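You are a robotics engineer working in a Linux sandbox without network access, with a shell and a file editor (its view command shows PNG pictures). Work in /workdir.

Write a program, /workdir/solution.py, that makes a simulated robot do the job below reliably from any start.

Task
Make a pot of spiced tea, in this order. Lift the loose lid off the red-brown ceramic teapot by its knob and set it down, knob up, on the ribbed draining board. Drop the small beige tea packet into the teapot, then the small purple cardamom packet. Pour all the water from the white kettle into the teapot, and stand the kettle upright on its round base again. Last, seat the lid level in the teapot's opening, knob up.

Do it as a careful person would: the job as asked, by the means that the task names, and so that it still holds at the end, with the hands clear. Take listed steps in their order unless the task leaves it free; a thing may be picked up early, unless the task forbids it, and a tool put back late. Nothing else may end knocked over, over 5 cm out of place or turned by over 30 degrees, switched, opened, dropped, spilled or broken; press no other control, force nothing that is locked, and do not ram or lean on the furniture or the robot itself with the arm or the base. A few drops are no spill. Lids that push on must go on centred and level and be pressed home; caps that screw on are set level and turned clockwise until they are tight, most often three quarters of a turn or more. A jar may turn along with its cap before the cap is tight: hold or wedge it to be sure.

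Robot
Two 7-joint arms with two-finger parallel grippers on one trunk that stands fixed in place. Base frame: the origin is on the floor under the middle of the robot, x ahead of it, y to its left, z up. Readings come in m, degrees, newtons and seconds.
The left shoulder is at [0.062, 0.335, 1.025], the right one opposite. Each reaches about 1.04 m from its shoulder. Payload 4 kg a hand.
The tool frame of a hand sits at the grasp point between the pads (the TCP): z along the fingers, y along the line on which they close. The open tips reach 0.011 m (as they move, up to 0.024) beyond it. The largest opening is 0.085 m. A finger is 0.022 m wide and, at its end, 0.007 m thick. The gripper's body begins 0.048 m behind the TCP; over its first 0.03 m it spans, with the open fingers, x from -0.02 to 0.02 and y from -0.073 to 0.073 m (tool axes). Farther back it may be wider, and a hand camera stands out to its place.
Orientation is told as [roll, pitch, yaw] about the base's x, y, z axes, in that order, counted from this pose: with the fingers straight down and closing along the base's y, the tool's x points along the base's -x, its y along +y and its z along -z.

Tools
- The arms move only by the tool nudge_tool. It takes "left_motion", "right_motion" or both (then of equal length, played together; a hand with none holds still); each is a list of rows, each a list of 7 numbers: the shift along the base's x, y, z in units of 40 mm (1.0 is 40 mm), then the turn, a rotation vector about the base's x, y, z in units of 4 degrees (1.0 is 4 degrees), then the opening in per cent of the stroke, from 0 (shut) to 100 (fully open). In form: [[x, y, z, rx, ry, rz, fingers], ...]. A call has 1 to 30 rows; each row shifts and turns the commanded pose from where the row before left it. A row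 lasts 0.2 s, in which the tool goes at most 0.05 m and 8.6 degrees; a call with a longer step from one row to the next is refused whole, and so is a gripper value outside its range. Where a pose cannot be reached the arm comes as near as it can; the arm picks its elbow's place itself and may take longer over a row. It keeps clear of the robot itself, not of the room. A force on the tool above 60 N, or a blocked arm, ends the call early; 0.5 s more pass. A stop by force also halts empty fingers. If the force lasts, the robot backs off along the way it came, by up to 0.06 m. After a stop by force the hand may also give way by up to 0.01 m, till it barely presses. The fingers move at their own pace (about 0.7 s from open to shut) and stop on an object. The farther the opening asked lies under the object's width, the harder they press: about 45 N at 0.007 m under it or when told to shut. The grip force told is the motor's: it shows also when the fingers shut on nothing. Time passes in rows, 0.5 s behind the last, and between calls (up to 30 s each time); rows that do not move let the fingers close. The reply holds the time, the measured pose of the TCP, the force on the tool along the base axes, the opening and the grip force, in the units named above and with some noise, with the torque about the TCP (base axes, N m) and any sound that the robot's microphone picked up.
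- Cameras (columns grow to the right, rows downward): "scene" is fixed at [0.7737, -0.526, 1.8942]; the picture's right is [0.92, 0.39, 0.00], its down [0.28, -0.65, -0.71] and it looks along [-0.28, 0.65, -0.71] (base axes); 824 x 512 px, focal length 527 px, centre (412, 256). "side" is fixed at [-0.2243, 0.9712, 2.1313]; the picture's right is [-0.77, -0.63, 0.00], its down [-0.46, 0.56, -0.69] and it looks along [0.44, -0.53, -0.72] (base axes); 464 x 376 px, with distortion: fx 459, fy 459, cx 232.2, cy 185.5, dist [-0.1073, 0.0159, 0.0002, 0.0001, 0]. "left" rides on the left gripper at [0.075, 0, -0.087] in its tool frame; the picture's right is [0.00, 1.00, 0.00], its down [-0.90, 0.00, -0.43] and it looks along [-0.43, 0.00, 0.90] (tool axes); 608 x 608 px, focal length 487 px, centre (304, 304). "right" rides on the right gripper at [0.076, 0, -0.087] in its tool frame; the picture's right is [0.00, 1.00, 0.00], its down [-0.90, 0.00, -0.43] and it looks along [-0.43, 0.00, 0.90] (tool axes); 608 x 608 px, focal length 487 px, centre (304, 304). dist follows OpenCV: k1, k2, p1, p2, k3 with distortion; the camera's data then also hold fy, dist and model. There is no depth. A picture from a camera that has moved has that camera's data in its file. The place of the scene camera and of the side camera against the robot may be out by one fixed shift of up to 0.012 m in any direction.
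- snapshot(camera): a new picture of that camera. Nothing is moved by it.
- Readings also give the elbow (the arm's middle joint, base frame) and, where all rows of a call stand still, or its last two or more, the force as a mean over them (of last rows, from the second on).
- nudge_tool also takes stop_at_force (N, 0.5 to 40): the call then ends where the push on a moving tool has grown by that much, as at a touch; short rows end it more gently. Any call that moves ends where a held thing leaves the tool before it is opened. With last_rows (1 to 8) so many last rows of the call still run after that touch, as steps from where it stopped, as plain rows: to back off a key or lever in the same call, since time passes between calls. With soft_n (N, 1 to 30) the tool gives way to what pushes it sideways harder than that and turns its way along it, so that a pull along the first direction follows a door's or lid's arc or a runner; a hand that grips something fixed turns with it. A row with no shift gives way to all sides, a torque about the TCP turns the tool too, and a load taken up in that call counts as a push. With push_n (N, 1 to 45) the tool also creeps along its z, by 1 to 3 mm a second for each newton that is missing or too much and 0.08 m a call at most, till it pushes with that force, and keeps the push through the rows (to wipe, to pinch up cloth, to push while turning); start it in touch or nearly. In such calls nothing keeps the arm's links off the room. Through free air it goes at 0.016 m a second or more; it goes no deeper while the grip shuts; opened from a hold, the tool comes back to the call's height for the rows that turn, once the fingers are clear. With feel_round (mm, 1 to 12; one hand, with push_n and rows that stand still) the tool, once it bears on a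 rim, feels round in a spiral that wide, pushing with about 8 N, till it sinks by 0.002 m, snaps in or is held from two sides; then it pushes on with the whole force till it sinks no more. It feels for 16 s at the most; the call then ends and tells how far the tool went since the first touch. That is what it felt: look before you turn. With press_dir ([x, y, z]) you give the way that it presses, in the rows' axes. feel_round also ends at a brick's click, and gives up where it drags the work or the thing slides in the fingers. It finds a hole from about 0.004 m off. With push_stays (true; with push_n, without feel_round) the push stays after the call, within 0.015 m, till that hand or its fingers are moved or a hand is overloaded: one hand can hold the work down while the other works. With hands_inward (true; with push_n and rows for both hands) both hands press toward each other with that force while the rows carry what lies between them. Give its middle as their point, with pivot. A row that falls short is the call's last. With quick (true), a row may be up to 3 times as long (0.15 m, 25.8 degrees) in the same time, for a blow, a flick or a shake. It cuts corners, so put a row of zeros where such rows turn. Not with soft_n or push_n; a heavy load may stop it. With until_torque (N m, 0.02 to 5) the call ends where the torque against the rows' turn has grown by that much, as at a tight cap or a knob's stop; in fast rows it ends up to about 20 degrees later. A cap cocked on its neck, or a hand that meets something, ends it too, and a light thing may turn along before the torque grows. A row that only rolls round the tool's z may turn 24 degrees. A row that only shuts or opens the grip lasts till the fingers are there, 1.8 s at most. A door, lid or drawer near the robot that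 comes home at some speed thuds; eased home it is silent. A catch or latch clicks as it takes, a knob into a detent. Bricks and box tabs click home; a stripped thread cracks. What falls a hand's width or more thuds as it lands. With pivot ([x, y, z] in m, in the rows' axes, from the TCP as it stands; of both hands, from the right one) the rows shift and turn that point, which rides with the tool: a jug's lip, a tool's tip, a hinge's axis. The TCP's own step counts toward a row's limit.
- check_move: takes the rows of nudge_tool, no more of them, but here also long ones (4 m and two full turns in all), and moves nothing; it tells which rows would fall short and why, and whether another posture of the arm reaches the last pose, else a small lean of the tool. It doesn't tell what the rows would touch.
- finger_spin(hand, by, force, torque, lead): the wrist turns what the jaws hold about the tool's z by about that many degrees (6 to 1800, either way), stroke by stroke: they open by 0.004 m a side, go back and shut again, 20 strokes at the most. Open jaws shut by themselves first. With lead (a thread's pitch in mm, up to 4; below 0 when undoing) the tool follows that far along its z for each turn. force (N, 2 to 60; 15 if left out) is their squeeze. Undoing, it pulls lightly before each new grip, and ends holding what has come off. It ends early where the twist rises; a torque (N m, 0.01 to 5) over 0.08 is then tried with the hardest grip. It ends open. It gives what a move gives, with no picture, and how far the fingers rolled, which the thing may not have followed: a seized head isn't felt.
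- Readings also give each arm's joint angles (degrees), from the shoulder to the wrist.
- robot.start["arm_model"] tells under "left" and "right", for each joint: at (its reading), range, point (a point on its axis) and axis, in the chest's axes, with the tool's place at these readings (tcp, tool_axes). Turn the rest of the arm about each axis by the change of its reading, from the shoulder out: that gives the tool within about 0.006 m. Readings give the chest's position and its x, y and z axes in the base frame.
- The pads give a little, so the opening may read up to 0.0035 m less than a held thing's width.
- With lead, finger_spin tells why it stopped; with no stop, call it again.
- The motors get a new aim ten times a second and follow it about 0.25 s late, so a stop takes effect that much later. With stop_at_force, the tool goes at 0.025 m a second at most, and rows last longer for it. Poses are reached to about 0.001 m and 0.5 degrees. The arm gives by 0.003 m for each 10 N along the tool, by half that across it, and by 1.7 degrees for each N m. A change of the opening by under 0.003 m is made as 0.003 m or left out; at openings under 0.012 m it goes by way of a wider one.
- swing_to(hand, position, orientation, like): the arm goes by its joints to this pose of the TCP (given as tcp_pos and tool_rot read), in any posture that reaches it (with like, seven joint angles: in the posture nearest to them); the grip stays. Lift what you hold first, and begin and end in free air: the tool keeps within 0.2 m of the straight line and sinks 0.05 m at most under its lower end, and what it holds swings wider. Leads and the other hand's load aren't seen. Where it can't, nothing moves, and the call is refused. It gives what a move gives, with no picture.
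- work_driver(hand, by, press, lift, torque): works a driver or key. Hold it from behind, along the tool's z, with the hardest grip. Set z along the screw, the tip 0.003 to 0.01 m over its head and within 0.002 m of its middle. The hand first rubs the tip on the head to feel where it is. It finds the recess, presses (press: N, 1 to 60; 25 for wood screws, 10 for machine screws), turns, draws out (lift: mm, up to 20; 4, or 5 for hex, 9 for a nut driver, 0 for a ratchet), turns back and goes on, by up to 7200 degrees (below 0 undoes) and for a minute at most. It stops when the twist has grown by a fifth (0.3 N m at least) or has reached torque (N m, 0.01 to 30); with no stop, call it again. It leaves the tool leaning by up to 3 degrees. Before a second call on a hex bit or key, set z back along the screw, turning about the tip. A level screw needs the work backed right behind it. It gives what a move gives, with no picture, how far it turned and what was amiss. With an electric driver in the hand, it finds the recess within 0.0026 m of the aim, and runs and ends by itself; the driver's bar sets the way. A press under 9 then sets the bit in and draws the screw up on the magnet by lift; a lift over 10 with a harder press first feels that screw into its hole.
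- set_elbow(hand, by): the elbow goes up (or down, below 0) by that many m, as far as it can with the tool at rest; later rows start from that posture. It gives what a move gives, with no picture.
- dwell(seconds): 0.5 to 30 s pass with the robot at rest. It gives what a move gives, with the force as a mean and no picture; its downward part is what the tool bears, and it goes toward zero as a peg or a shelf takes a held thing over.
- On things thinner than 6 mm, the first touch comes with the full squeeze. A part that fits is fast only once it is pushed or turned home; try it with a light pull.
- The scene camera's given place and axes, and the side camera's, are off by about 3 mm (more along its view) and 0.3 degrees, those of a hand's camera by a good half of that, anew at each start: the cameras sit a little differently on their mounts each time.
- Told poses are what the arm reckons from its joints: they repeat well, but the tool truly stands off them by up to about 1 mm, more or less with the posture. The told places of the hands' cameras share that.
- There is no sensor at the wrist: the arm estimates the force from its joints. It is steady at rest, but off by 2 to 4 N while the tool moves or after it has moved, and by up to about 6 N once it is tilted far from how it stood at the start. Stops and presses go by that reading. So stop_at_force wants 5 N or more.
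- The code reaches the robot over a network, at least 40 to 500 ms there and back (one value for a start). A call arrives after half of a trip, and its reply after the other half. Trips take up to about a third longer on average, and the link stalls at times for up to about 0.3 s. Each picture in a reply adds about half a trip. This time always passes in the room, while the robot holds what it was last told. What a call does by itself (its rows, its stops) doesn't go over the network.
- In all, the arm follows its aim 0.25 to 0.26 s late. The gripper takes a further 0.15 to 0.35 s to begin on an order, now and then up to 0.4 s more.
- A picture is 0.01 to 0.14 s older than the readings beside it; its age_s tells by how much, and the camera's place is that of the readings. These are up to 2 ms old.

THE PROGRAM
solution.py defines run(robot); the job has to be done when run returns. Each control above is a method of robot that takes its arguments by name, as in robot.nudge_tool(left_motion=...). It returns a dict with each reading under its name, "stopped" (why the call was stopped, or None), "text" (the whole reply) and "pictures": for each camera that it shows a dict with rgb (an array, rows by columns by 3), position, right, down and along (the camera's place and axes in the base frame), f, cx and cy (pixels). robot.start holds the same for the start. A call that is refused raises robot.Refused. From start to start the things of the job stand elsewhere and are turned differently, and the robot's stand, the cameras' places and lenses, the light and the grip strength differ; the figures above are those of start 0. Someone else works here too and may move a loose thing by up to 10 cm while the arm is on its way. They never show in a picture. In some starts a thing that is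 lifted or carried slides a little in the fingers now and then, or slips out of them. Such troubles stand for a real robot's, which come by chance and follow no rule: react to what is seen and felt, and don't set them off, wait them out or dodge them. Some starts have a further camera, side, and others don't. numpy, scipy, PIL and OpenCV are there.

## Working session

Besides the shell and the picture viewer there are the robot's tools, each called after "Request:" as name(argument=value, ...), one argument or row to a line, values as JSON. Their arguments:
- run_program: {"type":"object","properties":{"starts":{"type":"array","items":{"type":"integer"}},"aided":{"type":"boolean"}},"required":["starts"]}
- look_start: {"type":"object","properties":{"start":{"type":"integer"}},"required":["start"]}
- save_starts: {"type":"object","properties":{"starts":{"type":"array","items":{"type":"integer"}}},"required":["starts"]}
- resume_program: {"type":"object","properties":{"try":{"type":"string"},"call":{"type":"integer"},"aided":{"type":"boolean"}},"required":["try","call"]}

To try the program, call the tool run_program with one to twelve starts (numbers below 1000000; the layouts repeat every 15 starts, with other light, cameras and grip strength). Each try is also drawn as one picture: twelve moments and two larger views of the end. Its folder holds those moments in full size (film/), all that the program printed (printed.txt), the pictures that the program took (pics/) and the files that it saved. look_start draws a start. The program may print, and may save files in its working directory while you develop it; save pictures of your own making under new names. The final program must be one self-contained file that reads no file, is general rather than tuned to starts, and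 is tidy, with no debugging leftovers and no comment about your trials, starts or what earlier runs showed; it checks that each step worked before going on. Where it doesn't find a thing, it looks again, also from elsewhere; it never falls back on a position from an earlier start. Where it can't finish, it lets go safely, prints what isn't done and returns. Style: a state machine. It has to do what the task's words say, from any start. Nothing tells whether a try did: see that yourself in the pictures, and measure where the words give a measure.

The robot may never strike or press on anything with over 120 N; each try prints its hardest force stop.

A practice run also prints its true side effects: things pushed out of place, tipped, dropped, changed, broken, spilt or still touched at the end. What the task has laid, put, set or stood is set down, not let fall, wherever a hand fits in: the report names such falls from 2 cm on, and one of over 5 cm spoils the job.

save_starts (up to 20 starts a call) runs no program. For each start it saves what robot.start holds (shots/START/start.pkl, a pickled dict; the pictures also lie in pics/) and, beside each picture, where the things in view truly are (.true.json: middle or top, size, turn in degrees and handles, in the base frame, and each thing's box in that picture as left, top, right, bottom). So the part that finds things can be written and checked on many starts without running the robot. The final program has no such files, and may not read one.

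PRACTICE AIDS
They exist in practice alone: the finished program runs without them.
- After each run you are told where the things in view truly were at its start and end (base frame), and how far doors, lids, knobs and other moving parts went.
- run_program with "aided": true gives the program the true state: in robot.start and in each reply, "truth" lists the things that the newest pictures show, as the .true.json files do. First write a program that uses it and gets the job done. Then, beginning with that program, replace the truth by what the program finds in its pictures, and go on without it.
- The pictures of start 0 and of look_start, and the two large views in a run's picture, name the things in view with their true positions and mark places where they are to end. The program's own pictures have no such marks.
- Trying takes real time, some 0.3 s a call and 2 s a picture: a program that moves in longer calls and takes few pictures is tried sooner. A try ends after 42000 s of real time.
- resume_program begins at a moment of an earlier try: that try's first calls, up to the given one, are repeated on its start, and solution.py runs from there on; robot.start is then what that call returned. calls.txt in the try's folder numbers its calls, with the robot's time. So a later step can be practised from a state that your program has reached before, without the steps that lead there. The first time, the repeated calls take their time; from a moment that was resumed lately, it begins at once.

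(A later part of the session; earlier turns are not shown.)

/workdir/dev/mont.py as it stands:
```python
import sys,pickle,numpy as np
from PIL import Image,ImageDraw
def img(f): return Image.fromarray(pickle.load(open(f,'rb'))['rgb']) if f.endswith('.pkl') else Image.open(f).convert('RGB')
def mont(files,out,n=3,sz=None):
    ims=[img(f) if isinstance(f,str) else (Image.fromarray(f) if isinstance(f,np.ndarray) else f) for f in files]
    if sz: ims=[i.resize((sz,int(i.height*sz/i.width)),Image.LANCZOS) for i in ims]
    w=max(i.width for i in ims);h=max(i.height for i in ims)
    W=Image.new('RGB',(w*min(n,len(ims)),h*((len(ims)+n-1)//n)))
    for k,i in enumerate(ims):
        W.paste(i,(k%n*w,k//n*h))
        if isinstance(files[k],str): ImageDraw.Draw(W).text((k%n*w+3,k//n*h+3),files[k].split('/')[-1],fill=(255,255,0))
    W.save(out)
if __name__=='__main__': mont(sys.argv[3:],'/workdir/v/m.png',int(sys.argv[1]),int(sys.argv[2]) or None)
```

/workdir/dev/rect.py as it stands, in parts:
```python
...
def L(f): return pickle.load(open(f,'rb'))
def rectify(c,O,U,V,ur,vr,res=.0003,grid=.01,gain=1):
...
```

```bash
cd /workdir; d=runs/004_start0; cut -c1-200 $d/printed.txt | head -14; python3 dev/mont.py 4 480 $d/{r0,r1,l0,l1,l2,l3,l4,l5,r3,r4,r5,l6,l8,l9,l10,l11}.pkl
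```

```text
 t 1.9 p [0.3705, -0.2, 1.2196] [0.0, 0.0, 40.2] F [2.2, -0.3, 0.3] T [0.0, 0.19, 0.03] w 0.0851 0.0 q [-32.8, 25.5, -96.3, 68.2, 27.6, 112.2, 167.2] stop None [] []
 t 4.2 p [0.3955, -0.0203, 1.2189] [0.9, -18.1, 84.2] F [2.5, -0.6, 1.2] T [0.19, 0.3, 0.13] w 0.0851 0.0 q [2.4, 52.6, -128.1, 62.4, 64.4, 117.6, 175.4] stop None [] []
obs t 6.8 p [0.4131, 0.2141, 1.1228] [-0.3, -50.3, 93.7] F [2.4, 1.4, 2.0] T [-0.48, 0.26, 0.37] w 0.0851 0.1 q [15.4, 81.5, -135.0, 80.2, 93.0, 85.5, 175.6] stop None [] []
obs t 8.1 p [0.4127, 0.2192, 1.1203] [-0.1, -50.7, 93.5] F [1.8, 0.1, 1.6] T [-0.04, 0.03, 0.36] w 0.0851 0.0 q [15.6, 81.8, -134.6, 80.2, 93.3, 84.7, 175.5] stop None [] []
obs t 9.8 p [0.414, 0.1147, 1.1276] [0.3, -53.2, 92.3] F [0.8, 1.5, 1.8] T [-0.29, -0.06, 0.07] w 0.0851 0.1 q [4.0, 85.1, -142.0, 93.4, 88.2, 88.7, 171.7] stop None [] []
 t 13.8 p [0.3965, 0.4941, 1.2197] [0.3, 0.1, 30.0] F [-0.6, -0.7, 0.0] T [-0.11, -0.03, 0.05] w 0.0429 0.0 q [104.3, -18.2, 107.3, 64.8, 18.5, 108.9, 160.0] stop None [] []
 t 15.5 p [0.396, 0.4935, 1.1206] [-0.1, 0.2, 30.0] F [-1.8, -1.4, -0.4] T [0.31, -0.28, -0.03] w 0.0429 0.0 q [94.9, -18.7, 102.1, 85.4, 18.1, 90.6, 158.0] stop None [] []
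 t 17.2 p [0.3957, 0.4943, 1.0652] [-0.1, -0.3, 30.0] F [-0.8, -1.8, 0.3] T [0.22, -0.12, 0.01] w 0.0429 0.0 q [94.5, -20.2, 102.9, 94.9, 19.9, 80.6, 156.0] stop None [] []
 t 18.9 p [0.3959, 0.4944, 1.0617] [-0.1, 0.1, 29.9] F [-0.3, -1.3, -1.1] T [0.17, 0.06, 0.11] w 0.0429 0.1 q [95.4, -20.8, 103.4, 94.9, 20.4, 80.7, 155.5] stop None [] []
grip t 20.8 p [0.3967, 0.4943, 1.0662] [0.0, -0.1, 30.0] F [-3.0, -2.3, 7.6] T [0.23, 0.0, 0.03] w 0.0195 44.8 q [95.3, -20.6, 103.3, 94.3, 20.2, 81.3, 155.6] stop None [] []
 t 23.5 p [0.3956, 0.4934, 1.1165] [-0.1, 0.1, 29.9] F [-0.2, -1.8, -1.1] T [0.19, 0.07, 0.0] w 0.0195 45.0 q [94.5, -18.9, 101.5, 86.3, 18.4, 89.9, 157.6] stop None [] []
{'name': 'teapot lid', 'centre': [0.395, 0.494, 1.089], 'size': [0.086, 0.086, 0.04], 'yaw': 90.0, 'tilt': 0, 'foot_top_z': [1.069, 1.109], 'handles': [[0.395, 0.494, 1.105]]}
 t 26.8 p [0.3957, 0.3496, 1.0986] [0.1, 0.1, 30.0] F [-1.3, -2.1, -1.2] T [0.42, -0.2, -0.08] w 0.0195 44.6 q [103.1, -9.3, 98.3, 94.9, 9.3, 84.0, 144.3] stop None [] []
{'name': 'teapot lid', 'centre': [0.396, 0.351, 1.072], 'size': [0.086, 0.086, 0.04], 'yaw': 90.0, 'tilt': 0, 'foot_top_z': [1.051, 1.092], 'handles': [[0.396, 0.351, 1.087]]}
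```

View /workdir/v/m.png

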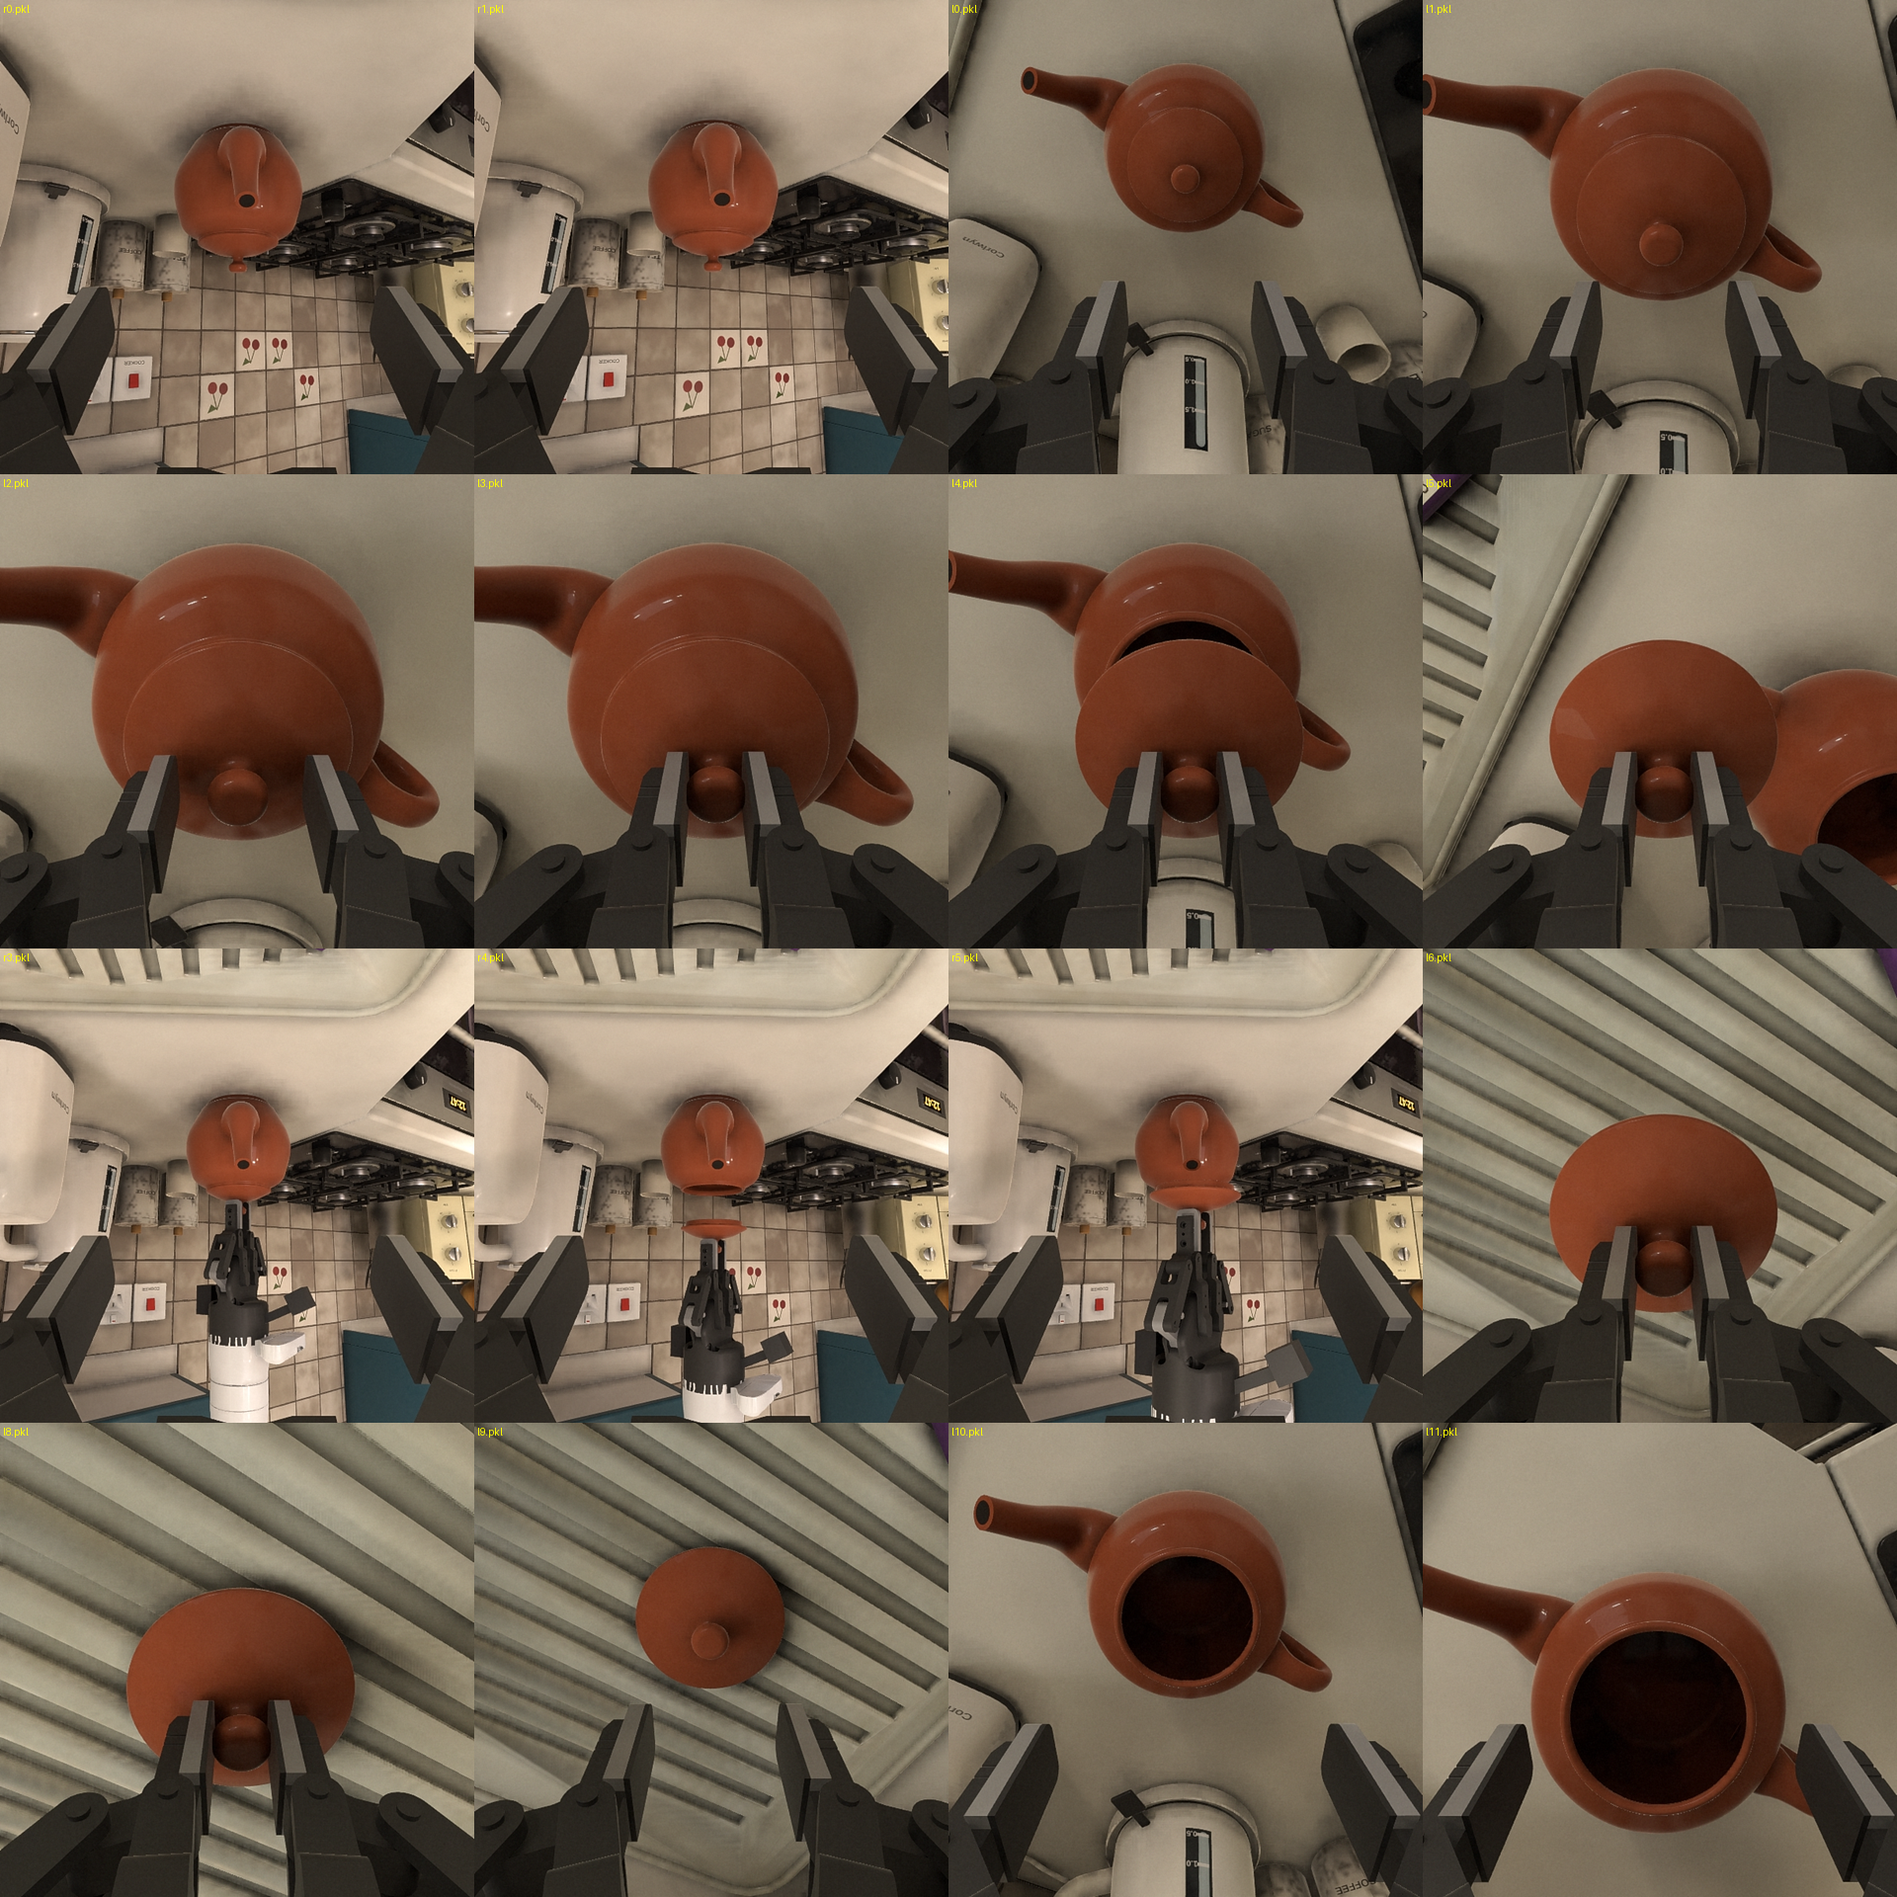

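```bash
cd /workdir; cat > t1.py <<'E'
import sys; sys.path.insert(0,'dev')
from rect import *; from mont import mont
d='runs/004_start0/'
O=(.396,.494,.91)
ims=[rectify(L(d+'r1.pkl'),O,(1,0,0),(0,0,1),(-.08,.08),(-0.01,.16),res=.00025,gain=1.2),
rectify(L(d+'r4.pkl'),O,(1,0,0),(0,0,1),(-.08,.08),(0.05,.22),res=.00025,gain=1.2),
rectify(L(d+'r5.pkl'),(.396,.351,1.052),(1,0,0),(0,0,1),(-.08,.08),(-.05,.12),res=.00025,gain=1.2),
rectify(L(d+'l10.pkl'),(.396,.494,1.029),(1,0,0),(0,1,0),(-.08,.08),(-.08,.08),res=.00025,gain=1.5),
rectify(L(d+'l11.pkl'),(.396,.494,1.029),(1,0,0),(0,1,0),(-.08,.08),(-.08,.08),res=.00025,gain=1.5),
rectify(L(d+'l1.pkl'),(.396,.494,1.031),(1,0,0),(0,1,0),(-.08,.08),(-.08,.08),res=.00025,gain=1.5)]
mont(ims,'v/m.png',3)
E
python3 t1.py
```

```text
(no output)
```

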